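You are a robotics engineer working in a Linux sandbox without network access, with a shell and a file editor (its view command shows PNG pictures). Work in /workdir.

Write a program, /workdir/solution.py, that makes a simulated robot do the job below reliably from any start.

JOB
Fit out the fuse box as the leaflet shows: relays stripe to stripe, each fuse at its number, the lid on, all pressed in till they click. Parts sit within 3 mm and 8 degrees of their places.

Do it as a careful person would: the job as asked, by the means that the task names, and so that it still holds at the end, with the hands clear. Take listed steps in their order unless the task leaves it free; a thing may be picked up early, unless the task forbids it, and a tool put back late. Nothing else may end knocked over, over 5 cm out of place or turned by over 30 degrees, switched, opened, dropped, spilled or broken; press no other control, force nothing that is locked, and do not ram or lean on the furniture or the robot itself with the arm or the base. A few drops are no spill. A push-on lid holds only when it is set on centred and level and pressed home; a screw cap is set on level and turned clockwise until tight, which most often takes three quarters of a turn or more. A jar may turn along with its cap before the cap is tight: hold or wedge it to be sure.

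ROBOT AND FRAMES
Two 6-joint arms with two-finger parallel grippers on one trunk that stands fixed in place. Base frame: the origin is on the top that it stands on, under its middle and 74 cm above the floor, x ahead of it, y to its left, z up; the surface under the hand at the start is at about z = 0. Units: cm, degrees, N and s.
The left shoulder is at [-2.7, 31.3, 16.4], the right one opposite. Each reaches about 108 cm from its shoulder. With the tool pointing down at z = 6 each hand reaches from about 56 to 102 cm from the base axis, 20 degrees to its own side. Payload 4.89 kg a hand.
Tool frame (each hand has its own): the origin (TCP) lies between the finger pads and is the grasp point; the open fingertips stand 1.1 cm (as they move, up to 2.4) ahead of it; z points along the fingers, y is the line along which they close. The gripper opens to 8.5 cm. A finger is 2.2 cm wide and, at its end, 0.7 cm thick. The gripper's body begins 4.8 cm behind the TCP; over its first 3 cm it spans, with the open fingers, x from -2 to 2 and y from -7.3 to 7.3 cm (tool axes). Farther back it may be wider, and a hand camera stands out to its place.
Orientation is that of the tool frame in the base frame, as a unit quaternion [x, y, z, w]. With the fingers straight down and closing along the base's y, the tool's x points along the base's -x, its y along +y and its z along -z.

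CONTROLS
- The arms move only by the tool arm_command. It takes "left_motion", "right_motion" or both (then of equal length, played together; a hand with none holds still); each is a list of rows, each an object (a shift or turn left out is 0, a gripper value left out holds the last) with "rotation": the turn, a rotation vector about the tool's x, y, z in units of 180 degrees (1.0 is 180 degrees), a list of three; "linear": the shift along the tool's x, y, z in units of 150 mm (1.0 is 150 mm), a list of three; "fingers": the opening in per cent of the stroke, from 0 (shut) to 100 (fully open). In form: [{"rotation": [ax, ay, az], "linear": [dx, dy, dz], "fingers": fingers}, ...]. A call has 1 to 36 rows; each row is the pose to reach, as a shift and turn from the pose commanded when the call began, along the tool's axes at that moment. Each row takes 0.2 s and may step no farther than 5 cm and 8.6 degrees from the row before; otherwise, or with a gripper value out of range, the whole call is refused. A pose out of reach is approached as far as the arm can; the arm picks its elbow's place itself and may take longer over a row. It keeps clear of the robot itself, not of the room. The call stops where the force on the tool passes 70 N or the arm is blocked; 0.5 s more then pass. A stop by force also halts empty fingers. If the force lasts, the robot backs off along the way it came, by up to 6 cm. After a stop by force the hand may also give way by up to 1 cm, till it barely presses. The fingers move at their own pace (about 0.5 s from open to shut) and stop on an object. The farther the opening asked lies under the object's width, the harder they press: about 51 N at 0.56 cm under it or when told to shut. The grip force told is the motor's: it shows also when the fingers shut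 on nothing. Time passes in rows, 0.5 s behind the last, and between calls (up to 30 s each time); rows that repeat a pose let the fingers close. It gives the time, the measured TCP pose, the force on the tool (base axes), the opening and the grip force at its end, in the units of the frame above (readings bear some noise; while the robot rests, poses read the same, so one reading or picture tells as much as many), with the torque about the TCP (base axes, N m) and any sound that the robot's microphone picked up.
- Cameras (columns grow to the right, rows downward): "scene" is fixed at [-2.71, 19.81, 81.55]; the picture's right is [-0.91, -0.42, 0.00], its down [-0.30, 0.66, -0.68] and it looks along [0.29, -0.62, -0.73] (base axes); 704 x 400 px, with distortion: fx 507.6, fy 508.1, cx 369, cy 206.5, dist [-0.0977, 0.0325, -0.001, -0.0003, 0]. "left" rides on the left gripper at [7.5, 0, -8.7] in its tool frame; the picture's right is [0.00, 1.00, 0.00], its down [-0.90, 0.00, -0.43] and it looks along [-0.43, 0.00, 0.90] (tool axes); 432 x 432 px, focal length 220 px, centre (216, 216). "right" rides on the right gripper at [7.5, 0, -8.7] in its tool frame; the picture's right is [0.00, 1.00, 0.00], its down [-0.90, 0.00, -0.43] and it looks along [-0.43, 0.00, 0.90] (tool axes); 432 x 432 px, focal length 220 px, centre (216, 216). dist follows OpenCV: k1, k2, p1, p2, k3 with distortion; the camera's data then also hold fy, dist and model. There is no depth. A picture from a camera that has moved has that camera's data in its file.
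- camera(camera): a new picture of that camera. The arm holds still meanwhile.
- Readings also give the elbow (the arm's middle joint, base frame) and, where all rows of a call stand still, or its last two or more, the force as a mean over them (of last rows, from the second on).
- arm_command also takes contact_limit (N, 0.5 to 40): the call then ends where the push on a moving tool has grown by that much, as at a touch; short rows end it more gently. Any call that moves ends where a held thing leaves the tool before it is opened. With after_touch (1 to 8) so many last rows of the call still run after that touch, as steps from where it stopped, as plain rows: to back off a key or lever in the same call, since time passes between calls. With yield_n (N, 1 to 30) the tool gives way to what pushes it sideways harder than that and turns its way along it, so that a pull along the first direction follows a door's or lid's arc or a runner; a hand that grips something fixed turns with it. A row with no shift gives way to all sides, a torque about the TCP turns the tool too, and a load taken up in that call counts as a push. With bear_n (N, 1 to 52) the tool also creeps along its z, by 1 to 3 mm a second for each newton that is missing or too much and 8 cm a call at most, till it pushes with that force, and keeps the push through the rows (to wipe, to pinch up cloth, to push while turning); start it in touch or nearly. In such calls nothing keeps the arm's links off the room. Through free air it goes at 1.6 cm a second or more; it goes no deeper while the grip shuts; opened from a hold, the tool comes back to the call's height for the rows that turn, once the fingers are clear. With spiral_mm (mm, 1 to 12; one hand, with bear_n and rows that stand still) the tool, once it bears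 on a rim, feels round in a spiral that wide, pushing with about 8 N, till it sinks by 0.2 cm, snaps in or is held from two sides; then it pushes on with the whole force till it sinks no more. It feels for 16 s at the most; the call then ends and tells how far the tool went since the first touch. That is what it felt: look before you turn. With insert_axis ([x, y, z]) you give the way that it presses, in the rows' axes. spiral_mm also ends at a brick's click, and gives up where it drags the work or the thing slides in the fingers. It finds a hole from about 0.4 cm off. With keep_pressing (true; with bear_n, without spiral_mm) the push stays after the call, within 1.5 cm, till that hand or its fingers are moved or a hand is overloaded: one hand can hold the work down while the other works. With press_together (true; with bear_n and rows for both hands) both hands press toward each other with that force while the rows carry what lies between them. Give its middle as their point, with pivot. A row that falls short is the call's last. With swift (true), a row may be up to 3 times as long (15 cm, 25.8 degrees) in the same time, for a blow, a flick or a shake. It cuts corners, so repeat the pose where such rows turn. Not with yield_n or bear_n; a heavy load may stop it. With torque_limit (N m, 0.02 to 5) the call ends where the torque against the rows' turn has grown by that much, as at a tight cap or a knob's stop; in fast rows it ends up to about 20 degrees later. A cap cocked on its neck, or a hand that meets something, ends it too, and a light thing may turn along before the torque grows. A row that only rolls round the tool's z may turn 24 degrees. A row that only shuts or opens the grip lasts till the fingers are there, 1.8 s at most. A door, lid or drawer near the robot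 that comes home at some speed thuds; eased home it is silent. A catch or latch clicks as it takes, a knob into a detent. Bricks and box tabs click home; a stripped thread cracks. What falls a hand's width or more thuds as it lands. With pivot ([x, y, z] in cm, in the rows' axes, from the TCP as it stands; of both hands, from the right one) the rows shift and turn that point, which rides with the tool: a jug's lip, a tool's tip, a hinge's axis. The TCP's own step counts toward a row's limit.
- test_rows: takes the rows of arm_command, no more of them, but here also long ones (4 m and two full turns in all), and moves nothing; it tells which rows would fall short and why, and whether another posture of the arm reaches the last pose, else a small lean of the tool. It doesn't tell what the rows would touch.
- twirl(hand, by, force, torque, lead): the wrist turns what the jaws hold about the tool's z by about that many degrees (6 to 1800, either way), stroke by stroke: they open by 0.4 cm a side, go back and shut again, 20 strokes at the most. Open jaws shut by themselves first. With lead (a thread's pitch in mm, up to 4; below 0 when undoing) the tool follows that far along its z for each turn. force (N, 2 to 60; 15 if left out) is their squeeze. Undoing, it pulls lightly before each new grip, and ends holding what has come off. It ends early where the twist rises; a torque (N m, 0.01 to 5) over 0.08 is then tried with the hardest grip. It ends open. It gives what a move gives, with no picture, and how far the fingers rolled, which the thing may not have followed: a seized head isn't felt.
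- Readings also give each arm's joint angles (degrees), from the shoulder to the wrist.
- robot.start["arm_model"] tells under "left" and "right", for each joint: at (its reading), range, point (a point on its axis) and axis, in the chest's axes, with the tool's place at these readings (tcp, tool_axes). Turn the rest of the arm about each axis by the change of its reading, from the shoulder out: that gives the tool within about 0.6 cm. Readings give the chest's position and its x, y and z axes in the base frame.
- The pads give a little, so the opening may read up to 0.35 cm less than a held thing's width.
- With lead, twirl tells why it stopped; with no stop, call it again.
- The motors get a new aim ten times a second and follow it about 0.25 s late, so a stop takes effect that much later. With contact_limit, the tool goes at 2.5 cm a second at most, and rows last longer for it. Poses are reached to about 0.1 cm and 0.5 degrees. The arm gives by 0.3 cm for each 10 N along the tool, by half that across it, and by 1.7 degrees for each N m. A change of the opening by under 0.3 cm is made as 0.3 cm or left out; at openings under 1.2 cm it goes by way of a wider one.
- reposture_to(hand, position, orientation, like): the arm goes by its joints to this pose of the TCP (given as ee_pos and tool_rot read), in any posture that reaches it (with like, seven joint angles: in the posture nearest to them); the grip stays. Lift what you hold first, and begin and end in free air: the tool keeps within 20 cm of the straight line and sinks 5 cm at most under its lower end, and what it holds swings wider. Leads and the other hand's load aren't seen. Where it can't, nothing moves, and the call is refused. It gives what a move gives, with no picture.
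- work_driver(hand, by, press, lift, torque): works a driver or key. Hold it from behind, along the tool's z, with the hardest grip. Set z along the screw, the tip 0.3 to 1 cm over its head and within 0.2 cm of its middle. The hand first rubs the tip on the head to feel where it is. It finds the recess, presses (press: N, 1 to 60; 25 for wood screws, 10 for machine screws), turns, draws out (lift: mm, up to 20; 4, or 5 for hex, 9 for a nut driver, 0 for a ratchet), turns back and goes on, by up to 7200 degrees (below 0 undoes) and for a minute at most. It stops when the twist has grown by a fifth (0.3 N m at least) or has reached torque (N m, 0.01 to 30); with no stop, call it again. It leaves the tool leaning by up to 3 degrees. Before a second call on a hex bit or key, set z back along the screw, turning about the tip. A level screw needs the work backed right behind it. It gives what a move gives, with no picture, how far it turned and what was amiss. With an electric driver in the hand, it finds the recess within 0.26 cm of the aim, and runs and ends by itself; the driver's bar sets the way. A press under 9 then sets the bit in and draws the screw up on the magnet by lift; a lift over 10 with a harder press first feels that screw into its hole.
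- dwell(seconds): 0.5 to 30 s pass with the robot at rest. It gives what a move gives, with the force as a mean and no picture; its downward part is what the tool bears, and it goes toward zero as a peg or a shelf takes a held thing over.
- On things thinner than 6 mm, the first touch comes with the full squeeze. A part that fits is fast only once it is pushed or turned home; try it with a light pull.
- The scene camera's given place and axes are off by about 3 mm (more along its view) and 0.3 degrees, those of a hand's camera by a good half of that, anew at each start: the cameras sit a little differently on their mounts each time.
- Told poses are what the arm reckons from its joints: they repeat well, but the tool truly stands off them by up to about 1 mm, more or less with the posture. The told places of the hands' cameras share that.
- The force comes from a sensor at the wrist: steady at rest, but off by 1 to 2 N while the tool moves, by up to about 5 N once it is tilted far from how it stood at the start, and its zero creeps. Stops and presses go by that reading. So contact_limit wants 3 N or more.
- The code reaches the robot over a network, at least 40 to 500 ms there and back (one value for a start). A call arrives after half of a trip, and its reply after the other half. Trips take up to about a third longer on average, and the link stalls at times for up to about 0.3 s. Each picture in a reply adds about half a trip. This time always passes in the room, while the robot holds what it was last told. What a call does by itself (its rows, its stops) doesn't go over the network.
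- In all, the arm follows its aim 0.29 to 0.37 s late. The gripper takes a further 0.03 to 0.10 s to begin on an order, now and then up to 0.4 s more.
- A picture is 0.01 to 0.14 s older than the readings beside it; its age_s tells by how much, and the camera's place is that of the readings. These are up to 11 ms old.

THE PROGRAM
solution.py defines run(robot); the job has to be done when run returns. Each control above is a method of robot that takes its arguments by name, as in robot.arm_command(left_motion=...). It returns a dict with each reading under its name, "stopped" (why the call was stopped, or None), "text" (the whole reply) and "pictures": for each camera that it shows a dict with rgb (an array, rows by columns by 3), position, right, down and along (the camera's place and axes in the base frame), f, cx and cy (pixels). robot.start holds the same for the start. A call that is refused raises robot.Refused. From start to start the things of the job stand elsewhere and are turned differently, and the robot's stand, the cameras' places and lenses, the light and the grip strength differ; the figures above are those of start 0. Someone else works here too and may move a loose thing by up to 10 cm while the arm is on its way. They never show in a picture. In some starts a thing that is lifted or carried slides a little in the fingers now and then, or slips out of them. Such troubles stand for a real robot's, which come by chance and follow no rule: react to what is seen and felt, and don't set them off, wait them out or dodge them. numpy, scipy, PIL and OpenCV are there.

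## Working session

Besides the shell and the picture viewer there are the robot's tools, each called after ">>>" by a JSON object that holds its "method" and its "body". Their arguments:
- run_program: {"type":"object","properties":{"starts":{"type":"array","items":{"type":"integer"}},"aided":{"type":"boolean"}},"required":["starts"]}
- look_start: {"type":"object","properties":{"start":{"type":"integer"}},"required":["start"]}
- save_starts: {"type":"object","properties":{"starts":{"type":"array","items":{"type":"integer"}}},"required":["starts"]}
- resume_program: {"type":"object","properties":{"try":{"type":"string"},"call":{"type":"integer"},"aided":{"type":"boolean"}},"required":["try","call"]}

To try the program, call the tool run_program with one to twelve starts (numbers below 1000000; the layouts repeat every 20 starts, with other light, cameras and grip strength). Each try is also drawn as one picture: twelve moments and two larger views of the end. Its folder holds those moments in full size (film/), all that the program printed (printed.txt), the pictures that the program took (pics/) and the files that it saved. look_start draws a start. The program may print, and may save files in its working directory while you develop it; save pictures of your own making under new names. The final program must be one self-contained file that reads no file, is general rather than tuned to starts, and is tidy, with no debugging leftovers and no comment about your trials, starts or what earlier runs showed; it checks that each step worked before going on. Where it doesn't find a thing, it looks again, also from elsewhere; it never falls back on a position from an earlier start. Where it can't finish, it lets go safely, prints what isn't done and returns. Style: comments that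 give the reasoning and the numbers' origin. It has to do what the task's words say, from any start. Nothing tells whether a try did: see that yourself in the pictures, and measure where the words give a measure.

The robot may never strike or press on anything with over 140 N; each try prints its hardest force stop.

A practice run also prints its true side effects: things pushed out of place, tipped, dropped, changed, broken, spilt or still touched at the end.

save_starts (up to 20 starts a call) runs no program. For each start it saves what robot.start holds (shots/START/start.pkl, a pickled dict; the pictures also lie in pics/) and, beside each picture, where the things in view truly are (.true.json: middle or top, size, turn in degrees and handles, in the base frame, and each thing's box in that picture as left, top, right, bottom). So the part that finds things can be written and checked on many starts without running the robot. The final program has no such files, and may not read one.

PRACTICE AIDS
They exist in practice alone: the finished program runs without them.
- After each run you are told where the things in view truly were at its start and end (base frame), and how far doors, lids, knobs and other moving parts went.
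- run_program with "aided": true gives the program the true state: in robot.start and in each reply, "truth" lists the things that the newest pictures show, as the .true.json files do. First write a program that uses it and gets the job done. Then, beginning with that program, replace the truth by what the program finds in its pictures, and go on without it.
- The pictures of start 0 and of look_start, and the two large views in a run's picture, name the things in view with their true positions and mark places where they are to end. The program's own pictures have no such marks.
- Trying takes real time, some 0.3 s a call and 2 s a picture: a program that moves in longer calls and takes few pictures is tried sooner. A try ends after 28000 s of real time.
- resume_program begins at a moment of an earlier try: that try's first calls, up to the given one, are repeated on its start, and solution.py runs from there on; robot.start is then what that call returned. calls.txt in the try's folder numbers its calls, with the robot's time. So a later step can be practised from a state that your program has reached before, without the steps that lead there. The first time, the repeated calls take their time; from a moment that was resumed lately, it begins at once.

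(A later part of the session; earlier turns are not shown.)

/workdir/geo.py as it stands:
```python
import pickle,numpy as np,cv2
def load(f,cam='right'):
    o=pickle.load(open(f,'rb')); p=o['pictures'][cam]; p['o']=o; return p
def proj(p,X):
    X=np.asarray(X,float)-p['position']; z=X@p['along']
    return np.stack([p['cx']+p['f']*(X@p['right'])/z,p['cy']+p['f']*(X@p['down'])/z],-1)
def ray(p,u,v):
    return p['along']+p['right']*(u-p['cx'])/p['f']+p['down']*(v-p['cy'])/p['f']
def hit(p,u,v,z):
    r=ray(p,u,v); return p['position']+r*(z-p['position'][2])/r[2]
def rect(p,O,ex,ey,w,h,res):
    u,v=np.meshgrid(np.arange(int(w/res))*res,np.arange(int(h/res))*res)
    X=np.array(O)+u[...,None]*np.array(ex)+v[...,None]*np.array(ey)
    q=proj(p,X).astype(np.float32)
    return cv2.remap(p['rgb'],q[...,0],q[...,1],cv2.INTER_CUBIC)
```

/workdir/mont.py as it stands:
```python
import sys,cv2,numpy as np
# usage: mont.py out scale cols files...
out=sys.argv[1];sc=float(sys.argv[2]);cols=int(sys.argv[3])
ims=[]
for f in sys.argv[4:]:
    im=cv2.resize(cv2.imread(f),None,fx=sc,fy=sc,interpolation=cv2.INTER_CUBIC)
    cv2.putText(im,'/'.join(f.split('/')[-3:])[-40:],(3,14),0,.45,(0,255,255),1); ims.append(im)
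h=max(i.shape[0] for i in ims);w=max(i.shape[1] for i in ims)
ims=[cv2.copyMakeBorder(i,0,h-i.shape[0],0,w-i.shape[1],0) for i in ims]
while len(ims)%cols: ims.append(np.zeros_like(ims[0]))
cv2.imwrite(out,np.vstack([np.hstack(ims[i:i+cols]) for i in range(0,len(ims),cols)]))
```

View /workdir/m.png

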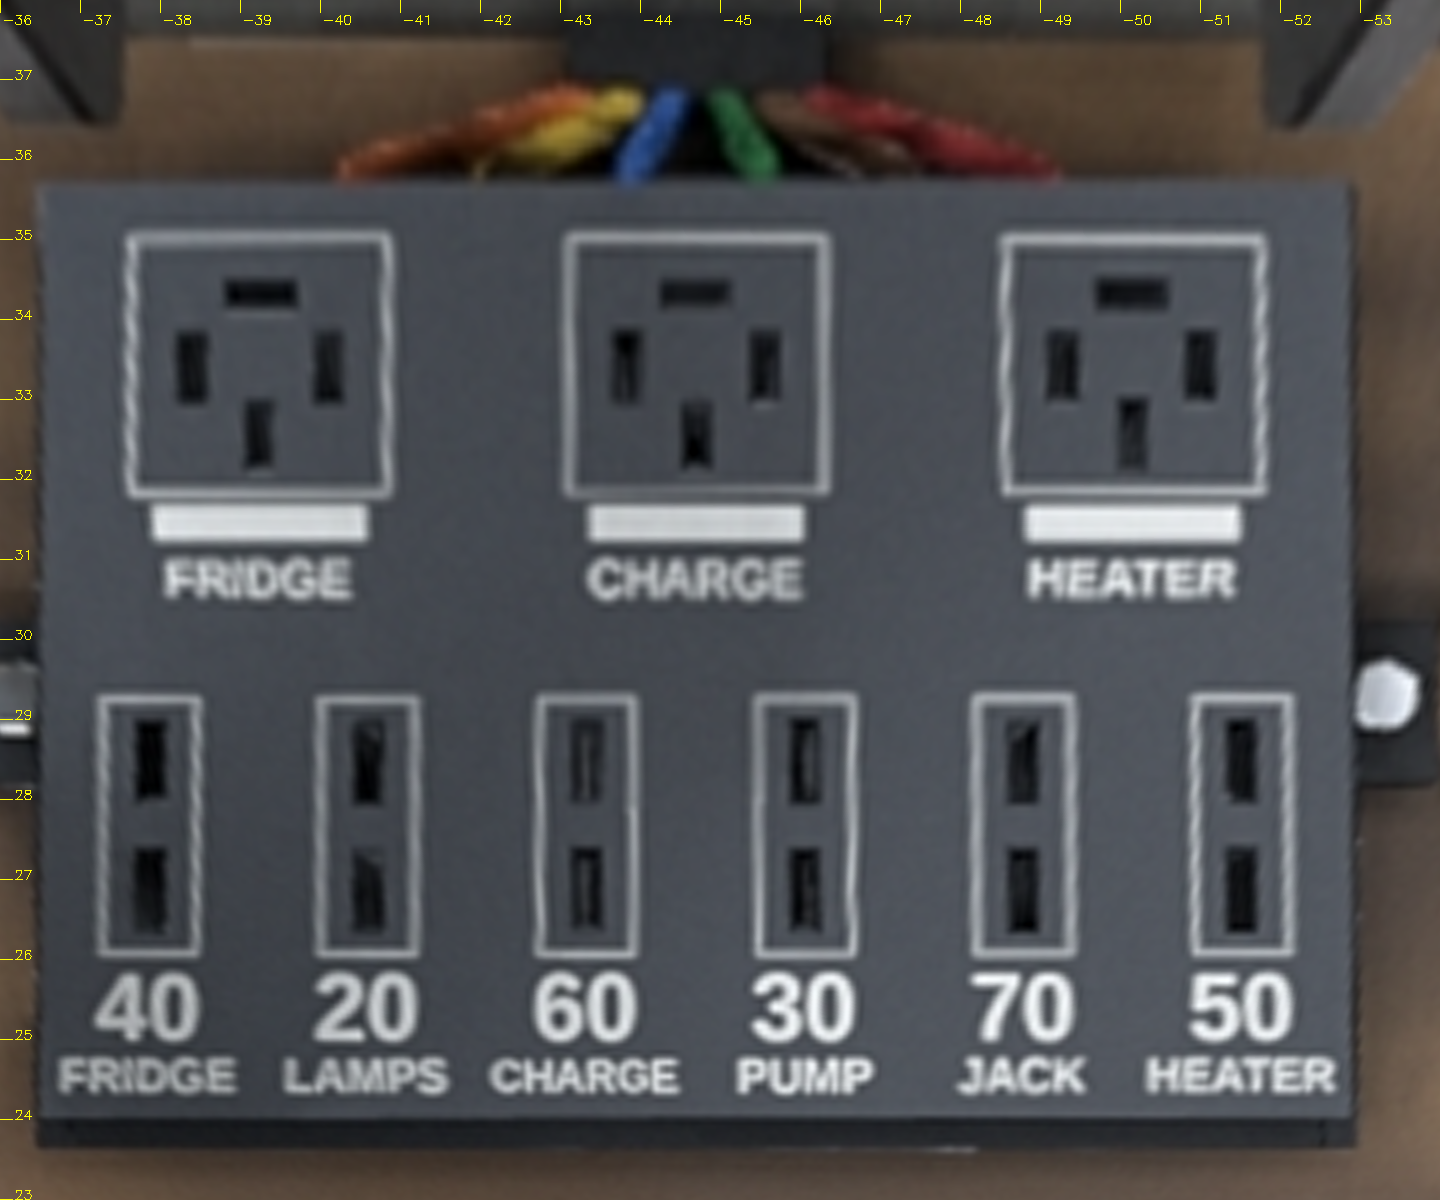

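```bash
cd /workdir; cat > ba0.py <<'E'
from geo import *
from scipy.optimize import least_squares
from scipy.spatial.transform import Rotation as Rot
from scipy.ndimage import map_coordinates, gaussian_filter1d
def model(m):
    pf,pr,uf,ur,fl,fw,rh=m
    P=[];N=[]
    def rectpts(cu,cv,hu,hv,nu,nv):
        for s in(-1,1):
            for t in np.linspace(-hu+.3,hu-.3,nu): P.append((cu+t,cv+s*hv));N.append((0,1))
            for t in np.linspace(-hv+.3,hv-.3,nv): P.append((cu+s*hu,cv+t));N.append((1,0))
    for k in range(6): rectpts(uf,(k-2.5)*pf,fl,fw,9,3)
    for k in range(3): rectpts(ur,(k-1)*pr,rh,rh,9,9)
    return np.array(P),np.array(N,float)
def cam(p,d):
    R=np.array([p['right'],p['down'],p['along']]).T
    R2=R@Rot.from_rotvec(d[3:6],degrees=True).as_matrix()
    return dict(position=p['position']+R@d[:3],right=R2[:,0],down=R2[:,1],along=R2[:,2],f=p['f']*(1+d[6]),cx=215.5,cy=215.5)
def world(b,P):
    return Rot.from_euler('xyz',[b[4],b[5],b[3]],degrees=True).apply(np.c_[P,np.zeros(len(P))])+b[:3]
def measure(p,c,b,m,rng):
    P,N=model(m); g=cv2.GaussianBlur(cv2.cvtColor(p['rgb'],cv2.COLOR_RGB2GRAY).astype(np.float32),(0,0),.6)
    t=np.arange(-rng-.15,rng+.151,.01)
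    Q=P[:,None]+N[:,None]*t[None,:,None]
    q=proj(c,world(b,Q.reshape(-1,2))).reshape(len(P),-1,2)
    v=map_coordinates(g,[q[...,1],q[...,0]],order=3,mode='nearest')
    r=v[:,15:-15]-np.maximum(v[:,:-30],v[:,30:]); r2=v[:,15:-15]-.5*(v[:,:-30]+v[:,30:])
    k=r2.argmax(1); i=np.arange(len(P))
    ok=(r[i,k]>12)&(k>0)&(k<r.shape[1]-1)
    return q[i,k+15],ok
def fit(ps,m,b,d,freem=True):
  for rng in(.35,.2,.12):
    obs=[measure(p,cam(p,d),b,m,rng) for p in ps]
    def res(x,split=False):
        b,d,m=x[:6],x[6:13],np.r_[x[13:15],-2.15,x[15:]]
        P,N=model(m);out=[]
        for p,(q,ok) in zip(ps,obs):
            c=cam(p,d);a=proj(c,world(b,P));a2=proj(c,world(b,P+N[:,::-1]*.1))
            tt=a2-a;tt/=np.linalg.norm(tt,axis=1)[:,None]
            out.append(((q-a)[:,0]*tt[:,1]-(q-a)[:,1]*tt[:,0])[ok])
        if split: return out
        return np.concatenate(out+[d[:3]*.5,d[3:6]*.5,[d[6]*FW]])
    s=least_squares(res,np.r_[b,d,m[:2],m[3:]],loss='soft_l1',f_scale=.2); x=s.x
    b,d,m=x[:6],x[6:13],np.r_[x[13:15],-2.15,x[15:]]
  print('box',b.round(3),'\ncam',d.round(4),'\nmodel',m.round(3),[(len(r),round(np.median(abs(r)),2)) for r in res(x,True)])
  return b,d,m
if __name__=='__main__':
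  ps=[load(f'runs/004_start0/box{i}.pkl') for i in range(8)]
  for FW in (1e4,10):
    b,d,m=fit(ps,np.array([2.7,5.4,-2.15,3.55,1.6,.6,1.6]),np.array([29.8,-44.85,4.2,0,0,0]),np.zeros(7))
E
python3 ba0.py
```

```text
box [ 2.9936e+01 -4.4840e+01  7.5760e+00  2.2600e-01  4.3000e-02  9.1000e-02] 
cam [-0.2014  1.4536 -2.9497 -0.2042  0.1056 -0.1887  0.    ] 
model [ 2.701  5.413 -2.15   3.563  1.576  0.578  1.579] [(215, np.float64(0.18)), (227, np.float64(0.13)), (207, np.float64(0.15)), (212, np.float64(0.24)), (222, np.float64(0.13)), (227, np.float64(0.17)), (223, np.float64(0.27)), (231, np.float64(0.14))]
box [ 29.939 -44.84    7.339   0.223   0.045   0.13 ] 
cam [-0.2005  1.3551 -2.7726 -0.1967  0.1035 -0.1847  0.003 ] 
model [ 2.699  5.408 -2.15   3.561  1.575  0.578  1.577] [(214, np.float64(0.18)), (227, np.float64(0.13)), (207, np.float64(0.13)), (211, np.float64(0.23)), (223, np.float64(0.13)), (229, np.float64(0.18)), (223, np.float64(0.27)), (231, np.float64(0.14))]
```

```bash
cd /workdir
cat > core.py <<'E'
import pickle
import cv2
import numpy as np
from scipy.ndimage import map_coordinates
from scipy.optimize import least_squares
from scipy.spatial.transform import Rotation

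PANEL_Z = 4.2
FUSE_SLOTS = [(-2.15, (2.5 - k) * 2.7) for k in range(6)]
RELAY_SLOTS = [(3.55, (1 - k) * 5.4) for k in range(3)]
OUTLINES = ([(u, v, 1.575, 0.575) for u, v in FUSE_SLOTS] + [(u, v, 1.575, 1.575) for u, v in RELAY_SLOTS])


def pose(p=(0, 0, 0), rotvec=(0, 0, 0)):
    T = np.eye(4)
    T[:3, :3] = Rotation.from_rotvec(rotvec, degrees=True).as_matrix()
    T[:3, 3] = p
    return T
def turned(p, yaw): return pose(p, (0, 0, yaw))
def inv(T): return np.linalg.inv(T)
def apply(T, P): return np.asarray(P, float) @ T[:3, :3].T + T[:3, 3]
def rotvec_of(T): return Rotation.from_matrix(T[:3, :3]).as_rotvec(degrees=True)
def yaw_of(T): return np.degrees(np.arctan2(T[1, 0], T[0, 0]))
def tool_pose(p, yaw=0.0, lean=0.0):
    return turned(p, yaw) @ pose(rotvec=(0, 180 + lean, 0))
def lifted(T, dz): return pose((0, 0, dz)) @ T


class View:
    def __init__(self, picture, mount=None):
        self.rgb = picture["rgb"]
        self.grey = cv2.GaussianBlur(cv2.cvtColor(self.rgb, cv2.COLOR_RGB2GRAY).astype(np.float32), (0, 0), 0.6)
        self.told = np.eye(4)
        self.told[:3, :3] = Rotation.from_matrix(np.array([picture[k] for k in ("right", "down", "along")]).T).as_matrix()
        self.told[:3, 3] = picture["position"]
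        self.f = picture["f"]
        self.centre = np.array([picture["cx"], picture["cy"]]) - 0.5
        self.T = self.told if mount is None else self.told @ mount
    def project(self, P, T=None):
        T = self.T if T is None else T
        Q = (np.asarray(P, float) - T[:3, 3]) @ T[:3, :3]
        return self.centre + self.f * Q[..., :2] / np.maximum(Q[..., 2:], 1e-3)
    def on_level(self, px, z):
        px = np.asarray(px, float)
        ray = np.concatenate([(px - self.centre) / self.f, np.ones(px.shape[:-1] + (1,))], -1) @ self.T[:3, :3].T
        return self.T[:3, 3] + ray * (z - self.T[2, 3]) / ray[..., 2:]
    def plan(self, frame, half_u, half_v, res, image=None):
        u, v = np.meshgrid(np.arange(-half_u, half_u + res / 2, res), np.arange(-half_v, half_v + res / 2, res), indexing="ij")
        q = self.project(apply(frame, np.stack([u, v, 0 * u], -1))).astype(np.float32)
        return cv2.remap(self.rgb if image is None else image, q[..., 0], q[..., 1], cv2.INTER_LINEAR)


def outline_points():
    P, N = [], []
    for u, v, hu, hv in OUTLINES:
        for s in (-1, 1):
            for t in np.arange(-hu + 0.275, hu - 0.27, 0.2):
                P.append((u + t, v + s * hv, 0)); N.append((0, 1, 0))
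            for t in np.arange(-hv + 0.275, hv - 0.27, 0.2):
                P.append((u + s * hu, v + t, 0)); N.append((1, 0, 0))
    return np.array(P), np.array(N, float)
LINE_P, LINE_N = outline_points()

def find_lines(view, box, reach):
    step, side = 0.015, 10
    t = np.arange(-round(reach / step) - side, round(reach / step) + side + 1) * step
    q = view.project(apply(box, LINE_P[:, None] + LINE_N[:, None] * t[:, None]))
    v = map_coordinates(view.grey, [q[..., 1], q[..., 0]], order=3, mode="nearest")
    mid, a, b = v[:, side:-side], v[:, :-2 * side], v[:, 2 * side:]
    k = (mid - (a + b) / 2).argmax(1); i = np.arange(len(k))
    ok = ((mid - np.maximum(a, b))[i, k] > 8) & (k > 0) & (k < mid.shape[1] - 1)
    return q[i, k + side][ok], ok

def line_misfit(view, camera, box, seen, ok):
    a = view.project(apply(box, LINE_P[ok]), camera)
    t = view.project(apply(box, LINE_P[ok] + 0.1 * LINE_N[ok][:, [1, 0, 2]]), camera) - a
    d = seen - a
    return (d[:, 0] * t[:, 1] - d[:, 1] * t[:, 0]) / np.linalg.norm(t, axis=1)

def fit_panel(view, box, reaches=(0.45, 0.25, 0.12), sig=(1, 1, .3, .5, .5, 5)):
    start = box
    x = np.zeros(6)
    for reach in reaches:
        seen, ok = find_lines(view, box, reach)
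        def misfit(x):
            return np.r_[line_misfit(view, view.T, start @ pose(x[:3], x[3:]), seen, ok), 0.3 * x / sig]
        x = least_squares(misfit, x, loss="soft_l1", f_scale=0.2).x
        box = start @ pose(x[:3], x[3:])
    r = line_misfit(view, view.T, box, seen, ok)
    return box, int((abs(r) < 0.5).sum())

def search_panel(view, around):
    res = 0.1
    frame = turned((*around, PANEL_Z), 0)
    plan = view.plan(frame, 20, 24, res, view.grey)
    plan = np.clip(plan - cv2.GaussianBlur(plan, (0, 0), 3), -30, 30)
    best = (-1,)
    for yaw in np.arange(-180, 180, 2.5):
        pat = np.zeros((181, 181), np.float32)
        q = np.round(apply(turned((0, 0, 0), yaw), LINE_P)[:, :2] / res + 90).astype(int)
        pat[q[:, 0], q[:, 1]] = 1
        pat = cv2.GaussianBlur(pat, (0, 0), 1.3) - cv2.GaussianBlur(pat, (0, 0), 3)
        _, s, _, (j, i) = cv2.minMaxLoc(cv2.matchTemplate(plan, pat, cv2.TM_CCORR))
        s /= np.linalg.norm(pat)
        if s > best[0]: best = (s, yaw, (i + 90) * res - 20, (j + 90) * res - 24)
    return frame @ turned((best[2], best[3], 0), best[1]), best[0]

def calibrate(views, boxes):
    lines = [find_lines(v, b, 0.12) for v, b in zip(views, boxes)]
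    def misfit(x):
        box, mount = boxes[0] @ pose(x[:3], x[3:6]), pose(x[6:9], x[9:])
        return np.concatenate([0.25 * line_misfit(v, v.told @ mount, box, *l) for v, l in zip(views, lines)] + [0.2 * x[6:9] / 0.2, 0.2 * x[9:] / 0.2])
    s = least_squares(misfit, np.zeros(12), loss="soft_l1", f_scale=0.2)
    x = s.x
    print('calib', x.round(3), 'rms', 4*np.sqrt(np.mean(s.fun**2)))
    return boxes[0] @ pose(x[:3], x[3:6]), pose(x[6:9], x[9:])

def show(T): return f"{T[:3,3].round(3)} {rotvec_of(T).round(2)}"

class Hand:
    def __init__(self, robot):
        self.robot, self.mount = robot, None
        self.reading = robot.start
        self.aim = self.pose
    @property
    def pose(self):
        T = np.eye(4)
        T[:3, :3] = Rotation.from_quat(self.reading["right_tool_rot"]).as_matrix()
        T[:3, 3] = self.reading["right_ee_pos"]
        return T
    def rows(self, poses, fingers=None):
        rows = []
        for T in poses:
            D = inv(self.aim) @ T
            rows.append({"linear": (D[:3, 3] / 15).tolist(), "rotation": (rotvec_of(D) / 180).tolist()})
            if fingers is not None: rows[-1]["fingers"] = fingers / 8.5 * 100
        return rows
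    def path(self, goals, step=4.0, turn=8.0):
        out, A = [], self.aim
        for B in goals:
            D = inv(A) @ B; r = rotvec_of(D)
            n = int(max(1, np.ceil(np.linalg.norm(D[:3, 3]) / step), np.ceil(np.linalg.norm(r) / turn)))
            out += [A @ pose(D[:3, 3] * k / n, r * k / n) for k in range(1, n + 1)]
            A = B
        return out
    def move(self, *goals, fingers=None, step=4.0, hold=0, say=None, **options):
        poses = self.path(goals, step); poses += [poses[-1]] * hold
        for k in range(0, len(poses), 36):
            part = poses[k:k + 36]
            self.reading = self.robot.arm_command(right_motion=self.rows(part, fingers), **options)
            self.aim = part[-1]
            if self.reading["stopped"] or 'bear_n' in options:
                self.aim = self.pose
                break
        if say is not None or self.reading["stopped"]: self.say(say or '', goals[-1])
        return self.reading["stopped"]
    def say(self, t, goal):
        l = self.reading
        print(t, 'at', l['right_ee_pos'], 'err', (self.pose[:3,3]-goal[:3,3]).round(2), rotvec_of(self.pose @ inv(goal)).round(1), 'F', l['right_ft_force'], 'T', l['right_torque'], 'w', l['right_width'], l['right_gripper_force'], l['stopped'] or '',
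              {k: v for k, v in l.items() if not k.startswith(('left', 'right', 'chest')) and k not in ('text', 'truth', 'pictures', 'stopped')})
    def look(self, name=None):
        o = self.robot.camera(camera="right")
        self.truth = o.get('truth')
        if name:
            o['reading'] = {k: v for k, v in self.reading.items() if k not in ('truth', 'pictures')}; o['mount'] = self.mount
            pickle.dump(o, open(name + '.pkl', 'wb')); cv2.imwrite(name + '.png', o['pictures']['right']['rgb'][..., ::-1])
        return View(o["pictures"]["right"], self.mount)
    def true(self, key):
        for t in self.truth or []:
            if key in t['name']: print('   TRUE', t['name'], t['centre'], t['yaw'], t['tilt'], t['foot_top_z'])

def survey(h):
    p = h.pose[:3, 3]
    h.move(tool_pose((p[0], p[1], max(p[2], 26))), tool_pose((33, -50, 26)), tool_pose((34, -45, 16)), hold=2, say='over')
    v = h.look('cal0')
    box, s = search_panel(v, (30, -45)); print('search', show(box), s)
    box, n = fit_panel(v, box); print('fit', show(box), n)
    views, boxes = [v], [box]
    for i, (x, z, yaw, lean) in enumerate(((0, 11, 70, 0), (0, 11, -70, 0), (2, 10, 0, 0), (0, 10, 0, 35))):
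        h.move(turned(box[:3, 3] * (1, 1, 0), yaw_of(box)) @ tool_pose((x, 0, z), yaw, lean), hold=3, say='cal')
        v = h.look(f'cal{i+1}'); b, n = fit_panel(v, box); print('fit', show(b), n)
        views.append(v); boxes.append(b)
    box, h.mount = calibrate(views, boxes)
    print('box', show(box))
    return box
E
cat > exp1.py <<'E'
def run(robot):
    h = Hand(robot)
    box = survey(h)
    level = turned(box[:3,3], yaw_of(box))
    L=10
    g = tool_pose((14.5,-62.5,4.7),0,L)
    h.move(tool_pose((30,-55,14),0,L), lifted(g,6), fingers=4.2, hold=2, say='above'); h.look('r0')
    h.move(g, step=1.5, hold=2, say='down'); h.look('r1')
    h.move(g, fingers=0, hold=2, say='grip'); h.look('r2'); h.true('relay')
    h.move(lifted(g,2), step=.5, hold=1, say='lift'); h.look('r3'); h.true('relay')
    u,v = RELAY_SLOTS[0]
    s = level @ tool_pose((u,v,4.7-0.7+0.5),0,L)
    h.move(lifted(g,9), tool_pose((28,-58,13.7),0,L), lifted(s,4), s, hold=3, say='hover'); w=h.look('r4'); h.true('relay')
    b,n = fit_panel(w, box); print('fit', show(b), n)
    for k in range(3):
        h.move(s, hold=1, say='again')
    for k in range(9):
        h.move(lifted(s,-.25*(k+1)), hold=1, say='push')
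    h.look('r5'); h.true('relay')
    print(h.reading['text'])
    h.move(h.aim, fingers=4.0, hold=1, say='open')
    h.move(lifted(s,4), hold=1, say='up'); h.look('r6'); h.true('relay')
    L=15
    g = tool_pose((16.9,-17.7,4.7),0,L)
    h.move(tool_pose((32,-30,14),0,L), lifted(g,6), fingers=2.6, hold=2, say='above'); h.look('f0')
    h.move(g, step=1.5, hold=2, say='down'); h.look('f1')
    h.move(g, fingers=0, hold=2, say='grip'); h.look('f2'); h.true('yellow')
    h.move(lifted(g,2), step=.5, hold=1, say='lift'); h.look('f3'); h.true('yellow')
    u,v = FUSE_SLOTS[1]
    s = level @ tool_pose((u,v,4.7-0.6+0.5),0,L)
    h.move(lifted(g,9), tool_pose((28,-28,13.7),0,L), lifted(s,4), s, hold=3, say='hover'); w=h.look('f4'); h.true('yellow')
    b,n = fit_panel(w, box); print('fit', show(b), n)
    for k in range(9):
        h.move(lifted(s,-.25*(k+1)), hold=1, say='push')
    h.look('f5'); h.true('yellow')
    h.move(h.aim, fingers=2.0, hold=1, say='open')
    h.move(lifted(s,4), hold=1, say='up'); h.look('f6'); h.true('yellow')
E
cat core.py exp1.py > solution.py
python3 - <<'E'
from core import *
import time
v=View(pickle.load(open('runs/004_start0/box0.pkl','rb'))['pictures']['right'])
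t=time.time();b,s=search_panel(v,(30,-45));print(show(b),s,time.time()-t)
b,n=fit_panel(v,b);print(show(b),n,len(LINE_P),time.time()-t)
E
```

```text
[ 29.7 -44.7   4.2] [0. 0. 0.] 845.86597 0.19927334785461426
[ 29.783 -44.666   4.272] [-0.17  0.61 -0.09] 331 384 0.23521089553833008
```

>>> {"method": "run_program", "body": {"starts": [0], "aided": true}}

```text
start 0: the program ran to its end; ended at 77 s after 59 calls; force stops 0; side effects: none; picture: runs/007_start0/film.png
truly, at the start (base frame, cm): orange fuse middle [16.9, -27.3, 2.3], turned -90.0 degrees; yellow fuse middle [16.9, -17.7, 2.3], turned -90.0 degrees; blue fuse middle [23.1, -22.5, 2.3], turned -90.0 degrees; green fuse middle [16.9, -22.5, 2.3], turned -90.0 degrees; brown fuse middle [23.1, -27.3, 2.3], turned -90.0 degrees; red fuse middle [23.1, -17.7, 2.3], turned -90.0 degrees; black relay middle [14.5, -62.5, 2.6], turned -90.0 degrees; grey relay middle [14.5, -74.5, 2.6], turned -90.0 degrees; black relay middle [14.5, -68.5, 2.6], turned -90.0 degrees; fuse box lid middle [31.2, -71.9, 3.3], turned -90.0 degrees; ball mast middle [26.5, 3.0, 5.3], turned -90.0 degrees; brass finial middle [27.5, 10.0, 2.1], turned -90.0 degrees; vane arrow middle [35.0, 19.5, 2.5], turned -90.0 degrees; leaflet middle [50.1, -45.0, 13.3], turned -90.0 degrees
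truly, at the end (base frame, cm): orange fuse middle [16.9, -27.3, 2.3], turned -90.0 degrees; yellow fuse middle [27.8, -40.9, 4.9], turned -90.0 degrees; blue fuse middle [23.1, -22.5, 2.3], turned -90.0 degrees; green fuse middle [16.9, -22.5, 2.3], turned -90.0 degrees; brown fuse middle [23.1, -27.3, 2.3], turned -90.0 degrees; red fuse middle [23.1, -17.7, 2.3], turned -90.0 degrees; black relay middle [33.5, -39.6, 5.2], turned -90.0 degrees; grey relay middle [14.5, -74.5, 2.6], turned -90.0 degrees; black relay middle [14.5, -68.5, 2.6], turned -90.0 degrees; fuse box lid middle [31.2, -71.9, 3.3], turned -90.0 degrees; leaflet middle [50.1, -45.0, 13.3], turned -90.0 degrees; ball mast middle [26.5, 3.0, 5.3], turned -90.0 degrees; brass finial middle [27.5, 10.0, 2.1], turned -90.0 degrees; vane arrow middle [35.0, 19.5, 2.5], turned -90.0 degrees
2, 0.03] w 2.55 0.0  {'clock': 52.5}
down at [16.86, -17.7, 4.67] err [-0.04  0.   -0.03] [ 0.  -0.1  0. ] F [0.2, -0.1, 0.9] T [0.03, -0.02, 0.0] w 2.55 0.0  {'clock': 54.7}
grip at [16.86, -17.7, 4.68] err [-0.04  0.   -0.02] [ 0.  -0.1  0. ] F [0.2, 0.3, 1.5] T [-0.05, -0.02, 0.03] w 0.92 50.8  {'clock': 56.5}
   TRUE yellow fuse [16.9, -17.7, 2.3] -90.0 0 [0.6, 4.0]
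lift at [16.85, -17.7, 6.69] err [-0.05  0.   -0.01] [ 0.  -0.1  0. ] F [0.5, 0.2, 0.0] T [-0.03, 0.06, 0.03] w 0.92 50.6  {'clock': 58.6}
   TRUE yellow fuse [16.9, -17.7, 4.3] -90.0 0 [2.6, 6.0]
hover at [27.71, -40.82, 8.95] err [-0.07 -0.03  0.05] [ 0.  -0.1 -0. ] F [0.2, 0.4, 0.8] T [-0.06, -0.02, 0.03] w 0.92 50.2  {'clock': 62.4}
   TRUE yellow fuse [27.7, -40.8, 6.6] -90.0 0 [4.9, 8.3]
fit [ 29.914 -44.838   4.273] [-0.   -0.07 -0.01] 201
push at [27.69, -40.8, 8.64] err [-0.09 -0.01 -0.01] [ 0.  -0.1 -0. ] F [0.3, 0.5, 0.8] T [-0.04, 0.01, 0.04] w 0.92 50.9  {'clock': 63.8}
push at [27.71, -40.8, 8.42] err [-0.07 -0.01  0.02] [ 0.  -0.1 -0. ] F [0.5, 0.6, 1.0] T [-0.05, 0.03, 0.02] w 0.92 50.4  {'clock': 65.0}
push at [27.74, -40.9, 8.2] err [-0.04 -0.11  0.05] [-0.2 -0.1 -0.1] F [-0.3, -2.2, 3.3] T [-0.16, 0.01, 0.04] w 0.92 50.6  {'clock': 66.3}
push at [27.79, -40.9, 8.08] err [ 0.01 -0.11  0.18] [-0.2 -0.1 -0.1] F [-0.4, -1.9, 6.0] T [-0.13, 0.02, 0.02] w 0.92 51.0  {'clock': 67.5}
push at [27.77, -40.9, 7.89] err [-0.01 -0.11  0.24] [-0.2 -0.1 -0.1] F [0.1, -2.4, 7.0] T [-0.08, 0.06, 0.01] w 0.92 50.4  {'clock': 68.7}
push at [27.77, -40.91, 7.79] err [-0.01 -0.12  0.39] [-0.2  0.1 -0.1] F [-2.3, -1.9, 12.1] T [-0.06, 0.02, 0.03] w 0.92 50.3  {'clock': 69.9}
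push at [27.8, -40.92, 7.68] err [ 0.02 -0.13  0.53] [-0.2  0.1 -0.1] F [-4.0, -1.2, 16.4] T [-0.07, 0.07, 0.02] w 0.92 50.7  {'clock': 71.1}
push at [27.79, -40.9, 7.37] err [ 0.01 -0.11  0.47] [-0.4 -0.1 -0.1] F [-2.8, -1.7, 13.4] T [-0.07, 0.09, 0.02] w 0.92 50.6  {'clock': 72.3, 'heard': 'snap'}
push at [27.81, -40.91, 7.3] err [ 0.03 -0.12  0.65] [-0.2 -0.1 -0.1] F [-5.0, -1.2, 20.4] T [-0.04, 0.05, 0.04] w 0.92 50.9  {'clock': 73.5}
   TRUE yellow fuse [27.8, -40.9, 4.9] -90.0 0 [3.2, 6.6]
open at [27.8, -40.92, 7.29] err [ 0.02 -0.13  0.64] [-0.   0.1 -0. ] F [-0.2, 0.0, 0.9] T [0.0, -0.07, 0.02] w 1.96 0.2  {'clock': 75.6}
up at [27.63, -40.75, 12.91] err [-0.15  0.04  0.01] [-0.1 -0.1 -0. ] F [0.5, 0.1, 0.1] T [0.03, 0.07, 0.01] w 1.96 0.1  {'clock': 77.0}
   TRUE yellow fuse [27.8, -40.9, 4.9] -90.0 0 [3.2, 6.6]
```

```bash
cd /workdir; cat runs/007_start0/printed.txt | grep -v '^left\|^chest' | cut -c1-230; cd runs/007_start0; python3 ../../mont.py ../../m.png 1.15 4 r0.png r2.png r4.png r6.png f0.png f2.png f4.png f6.png
```

```text
over at [34.02, -44.99, 16.03] err [0.02 0.01 0.03] [0. 0. 0.] F [0.1, -0.4, 0.7] T [0.06, 0.01, 0.04] w 8.51 0.1  {'clock': 3.4}
search [ 29.8 -44.7   4.2] [0. 0. 0.] 909.96075
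fit [ 29.819 -44.657   4.291] [ 0.07 -0.05  0.03] 348
cal at [29.81, -44.67, 11.01] err [-0.01 -0.01  0.01] [-0.2 -0.1 -0.2] F [0.1, 0.3, 0.4] T [-0.04, 0.01, -0.01] w 8.51 0.0  {'clock': 7.0}
fit [ 29.735 -44.889   4.3  ] [-0.22  0.11  0.02] 354
cal at [29.79, -44.68, 10.98] err [-0.03 -0.02 -0.02] [-0.2  0.1 -0.1] F [0.3, 0.0, 0.4] T [0.0, 0.05, 0.01] w 8.51 0.1  {'clock': 12.2}
fit [ 30.055 -44.687   4.269] [0.23 0.06 0.03] 349
cal at [31.85, -44.64, 9.98] err [ 0.03  0.02 -0.02] [-0.2  0.1 -0.3] F [-0.3, 0.5, 0.4] T [-0.09, -0.05, 0.01] w 8.51 0.1  {'clock': 15.6}
fit [ 29.832 -44.665   4.278] [-0.07 -0.03  0.03] 354
cal at [29.82, -44.65, 10.01] err [0.   0.01 0.01] [-0.1 -0.2  0. ] F [1.1, -0.2, 0.8] T [0.04, 0.06, -0.01] w 8.51 0.1  {'clock': 18.2}
fit [ 29.828 -44.66    4.361] [0.01 0.02 0.02] 311
calib [ 0.117 -0.182  0.014 -0.058  0.032  0.001 -0.153  0.077  0.026 -0.104
 -0.068  0.001] rms 0.16007005890629564
box [ 29.936 -44.839   4.304] [ 0.02 -0.02  0.03]
above at [14.48, -62.48, 10.71] err [-0.02  0.02  0.01] [-0.   0.1 -0.2] F [0.9, 0.7, 0.7] T [-0.09, 0.08, 0.06] w 4.2 0.0  {'clock': 21.5}
down at [14.47, -62.47, 4.75] err [-0.03  0.03  0.05] [-0.   0.1 -0.2] F [0.5, -0.1, 0.9] T [0.0, 0.01, 0.0] w 4.2 0.2  {'clock': 23.7}
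grip at [14.47, -62.47, 4.76] err [-0.03  0.03  0.06] [-0.   0.1 -0.2] F [0.3, 0.1, 1.5] T [-0.03, 0.0, 0.01] w 2.79 50.4  {'clock': 25.4}
   TRUE black relay [14.5, -62.5, 2.6] -90.0 0 [0.7, 4.4]
   TRUE grey relay [14.5, -74.5, 2.6] -90.0 0 [0.7, 4.4]
   TRUE black relay [14.5, -68.5, 2.6] -90.0 0 [0.7, 4.4]
lift at [14.49, -62.48, 6.71] err [-0.01  0.02  0.01] [-0.   0.1 -0.2] F [0.3, 0.3, -0.5] T [-0.03, 0.06, 0.03] w 2.79 51.2  {'clock': 27.4}
   TRUE black relay [14.5, -62.5, 4.5] -90.0 0 [2.6, 6.3]
   TRUE grey relay [14.5, -74.5, 2.6] -90.0 0 [0.7, 4.4]
   TRUE black relay [14.5, -68.5, 2.6] -90.0 0 [0.7, 4.4]
hover at [33.46, -39.44, 8.8] err [-0.02 -0.   -0.  ] [-0.   0.1 -0.3] F [0.6, 0.2, 0.3] T [-0.01, 0.04, 0.02] w 2.79 50.5  {'clock': 31.4}
   TRUE black relay [33.5, -39.4, 6.6] -90.0 0 [4.7, 8.4]
   TRUE grey relay [14.5, -74.5, 2.6] -90.0 0 [0.7, 4.4]
   TRUE black relay [14.5, -68.5, 2.6] -90.0 0 [0.7, 4.4]
fit [ 29.936 -44.841   4.326] [-0.05  0.05  0.03] 314
again at [33.46, -39.44, 8.8] err [-0.02 -0.   -0.  ] [-0.   0.1 -0.3] F [0.6, 0.0, 0.4] T [0.01, 0.04, 0.02] w 2.79 51.1  {'clock': 32.8}
again at [33.46, -39.44, 8.8] err [-0.02 -0.   -0.  ] [-0.   0.2 -0.3] F [0.6, -0.1, 0.3] T [0.02, 0.04, 0.02] w 2.79 50.8  {'clock': 34.0}
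again at [33.46, -39.44, 8.8] err [-0.02 -0.   -0.  ] [-0.   0.1 -0.3] F [0.5, 0.0, 0.4] T [0.01, 0.03, 0.02] w 2.79 51.0  {'clock': 35.2}
push at [33.46, -39.44, 8.59] err [-0.02 -0.    0.04] [-0.   0.1 -0.3] F [0.3, -0.1, 0.4] T [0.02, -0.01, 0.01] w 2.79 50.8  {'clock': 36.5}
push at [33.45, -39.47, 8.34] err [-0.03 -0.03  0.04] [-0.1  0.2 -0.2] F [0.1, -1.7, 2.9] T [-0.11, 0.03, 0.04] w 2.79 50.8  {'clock': 37.7}
push at [33.48, -39.55, 8.18] err [-0.   -0.11  0.13] [-0.2  0.2 -0.2] F [-0.8, -3.2, 4.7] T [-0.19, 0.07, 0.0] w 2.79 51.0  {'clock': 38.9}
push at [33.48, -39.54, 8.05] err [-0.   -0.1   0.25] [-0.4  0.4 -0.2] F [-2.9, -3.9, 9.3] T [-0.23, 0.15, 0.01] w 2.79 50.6  {'clock': 40.1}
push at [33.47, -39.55, 7.95] err [-0.01 -0.11  0.4 ] [-0.4  0.3 -0.1] F [-3.1, -2.7, 13.5] T [-0.14, 0.1, 0.02] w 2.79 50.7  {'clock': 41.3}
push at [33.47, -39.56, 7.86] err [-0.01 -0.12  0.56] [-0.4  0.6 -0.2] F [-5.7, -3.3, 18.0] T [-0.16, 0.26, 0.04] w 2.79 51.3  {'clock': 42.5}
push at [33.47, -39.57, 7.77] err [-0.01 -0.13  0.72] [-0.4  0.4 -0.2] F [-5.4, -1.5, 22.9] T [-0.13, 0.24, 0.04] w 2.79 50.5  {'clock': 43.7}
push at [33.48, -39.57, 7.39] err [-0.   -0.13  0.59] [-0.4  0.6 -0.2] F [-6.5, -3.1, 18.8] T [-0.13, 0.26, 0.02] w 2.79 51.1  {'clock': 44.9, 'heard': 'snap'}
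push at [33.47, -39.58, 7.36] err [-0.01 -0.14  0.81] [-0.2  0.3 -0.2] F [-6.3, -1.8, 25.5] T [-0.04, 0.22, 0.03] w 2.79 50.5  {'clock': 46.1}
   TRUE black relay [33.5, -39.6, 5.2] -90.0 0 [3.3, 7.0]
   TRUE grey relay [14.5, -74.5, 2.6] -90.0 0 [0.7, 4.4]
   TRUE black relay [14.5, -68.5, 2.6] -90.0 0 [0.7, 4.4]
clock: 46.1
right_ee_pos: [33.47, -39.58, 7.36]
right_tool_rot: [0.002, 0.996, -0.002, -0.09]
right_ft_force: [-6.3, -1.8, 25.5]
right_torque: [-0.04, 0.22, 0.03]
right_width: 2.79
right_gripper_force: 50.5
right_joint angles: [-20.4, -15.7, 0.0, 144.3, 118.9, 93.7, -19.9]
right_elbow: [-4.59, -37.28, 57.32]
right joints allow a turn about the tool's z of: [190.0, -150.0]
open at [33.46, -39.59, 7.36] err [-0.02 -0.15  0.81] [-0.1  0.3 -0.2] F [0.3, 0.4, 1.0] T [-0.04, 0.03, 0.03] w 4.07 0.0  {'clock': 48.1}
up at [33.51, -39.47, 12.79] err [ 0.03 -0.03 -0.01] [ 0.1 -0.2 -0.3] F [0.4, 0.3, -0.2] T [-0.02, 0.05, 0.0] w 4.07 0.0  {'clock': 49.5}
   TRUE black relay [33.5, -39.6, 5.2] -90.0 0 [3.3, 7.0]
   TRUE grey relay [14.5, -74.5, 2.6] -90.0 0 [0.7, 4.4]
   TRUE black relay [14.5, -68.5, 2.6] -90.0 0 [0.7, 4.4]
above at [16.85, -17.7, 10.68] err [-0.05  0.   -0.02] [-0.  -0.1 -0.1] F [0.7, 0.2, 0.8] T [-0.01, 0.02, 0.03] w 2.55 0.0  {'clock': 52.5}
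down at [16.86, -17.7, 4.67] err [-0.04  0.   -0.03] [ 0.  -0.1  0. ] F [0.2, -0.1, 0.9] T [0.03, -0.02, 0.0] w 2.55 0.0  {'clock': 54.7}
grip at [16.86, -17.7, 4.68] err [-0.04  0.   -0.02] [ 0.  -0.1  0. ] F [0.2, 0.3, 1.5] T [-0.05, -0.02, 0.03] w 0.92 50.8  {'clock': 56.5}
   TRUE yellow fuse [16.9, -17.7, 2.3] -90.0 0 [0.6, 4.0]
lift at [16.85, -17.7, 6.69] err [-0.05  0.   -0.01] [ 0.  -0.1  0. ] F [0.5, 0.2, 0.0] T [-0.03, 0.06, 0.03] w 0.92 50.6  {'clock': 58.6}
   TRUE yellow fuse [16.9, -17.7, 4.3] -90.0 0 [2.6, 6.0]
hover at [27.71, -40.82, 8.95] err [-0.07 -0.03  0.05] [ 0.  -0.1 -0. ] F [0.2, 0.4, 0.8] T [-0.06, -0.02, 0.03] w 0.92 50.2  {'clock': 62.4}
   TRUE yellow fuse [27.7, -40.8, 6.6] -90.0 0 [4.9, 8.3]
fit [ 29.914 -44.838   4.273] [-0.   -0.07 -0.01] 201
push at [27.69, -40.8, 8.64] err [-0.09 -0.01 -0.01] [ 0.  -0.1 -0. ] F [0.3, 0.5, 0.8] T [-0.04, 0.01, 0.04] w 0.92 50.9  {'clock': 63.8}
push at [27.71, -40.8, 8.42] err [-0.07 -0.01  0.02] [ 0.  -0.1 -0. ] F [0.5, 0.6, 1.0] T [-0.05, 0.03, 0.02] w 0.92 50.4  {'clock': 65.0}
push at [27.74, -40.9, 8.2] err [-0.04 -0.11  0.05] [-0.2 -0.1 -0.1] F [-0.3, -2.2, 3.3] T [-0.16, 0.01, 0.04] w 0.92 50.6  {'clock': 66.3}
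push at [27.79, -40.9, 8.08] err [ 0.01 -0.11  0.18] [-0.2 -0.1 -0.1] F [-0.4, -1.9, 6.0] T [-0.13, 0.02, 0.02] w 0.92 51.0  {'clock': 67.5}
push at [27.77, -40.9, 7.89] err [-0.01 -0.11  0.24] [-0.2 -0.1 -0.1] F [0.1, -2.4, 7.0] T [-0.08, 0.06, 0.01] w 0.92 50.4  {'clock': 68.7}
push at [27.77, -40.91, 7.79] err [-0.01 -0.12  0.39] [-0.2  0.1 -0.1] F [-2.3, -1.9, 12.1] T [-0.06, 0.02, 0.03] w 0.92 50.3  {'clock': 69.9}
push at [27.8, -40.92, 7.68] err [ 0.02 -0.13  0.53] [-0.2  0.1 -0.1] F [-4.0, -1.2, 16.4] T [-0.07, 0.07, 0.02] w 0.92 50.7  {'clock': 71.1}
push at [27.79, -40.9, 7.37] err [ 0.01 -0.11  0.47] [-0.4 -0.1 -0.1] F [-2.8, -1.7, 13.4] T [-0.07, 0.09, 0.02] w 0.92 50.6  {'clock': 72.3, 'heard': 'snap'}
push at [27.81, -40.91, 7.3] err [ 0.03 -0.12  0.65] [-0.2 -0.1 -0.1] F [-5.0, -1.2, 20.4] T [-0.04, 0.05, 0.04] w 0.92 50.9  {'clock': 73.5}
   TRUE yellow fuse [27.8, -40.9, 4.9] -90.0 0 [3.2, 6.6]
open at [27.8, -40.92, 7.29] err [ 0.02 -0.13  0.64] [-0.   0.1 -0. ] F [-0.2, 0.0, 0.9] T [0.0, -0.07, 0.02] w 1.96 0.2  {'clock': 75.6}
up at [27.63, -40.75, 12.91] err [-0.15  0.04  0.01] [-0.1 -0.1 -0. ] F [0.5, 0.1, 0.1] T [0.03, 0.07, 0.01] w 1.96 0.1  {'clock': 77.0}
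   TRUE yellow fuse [27.8, -40.9, 4.9] -90.0 0 [3.2, 6.6]
```

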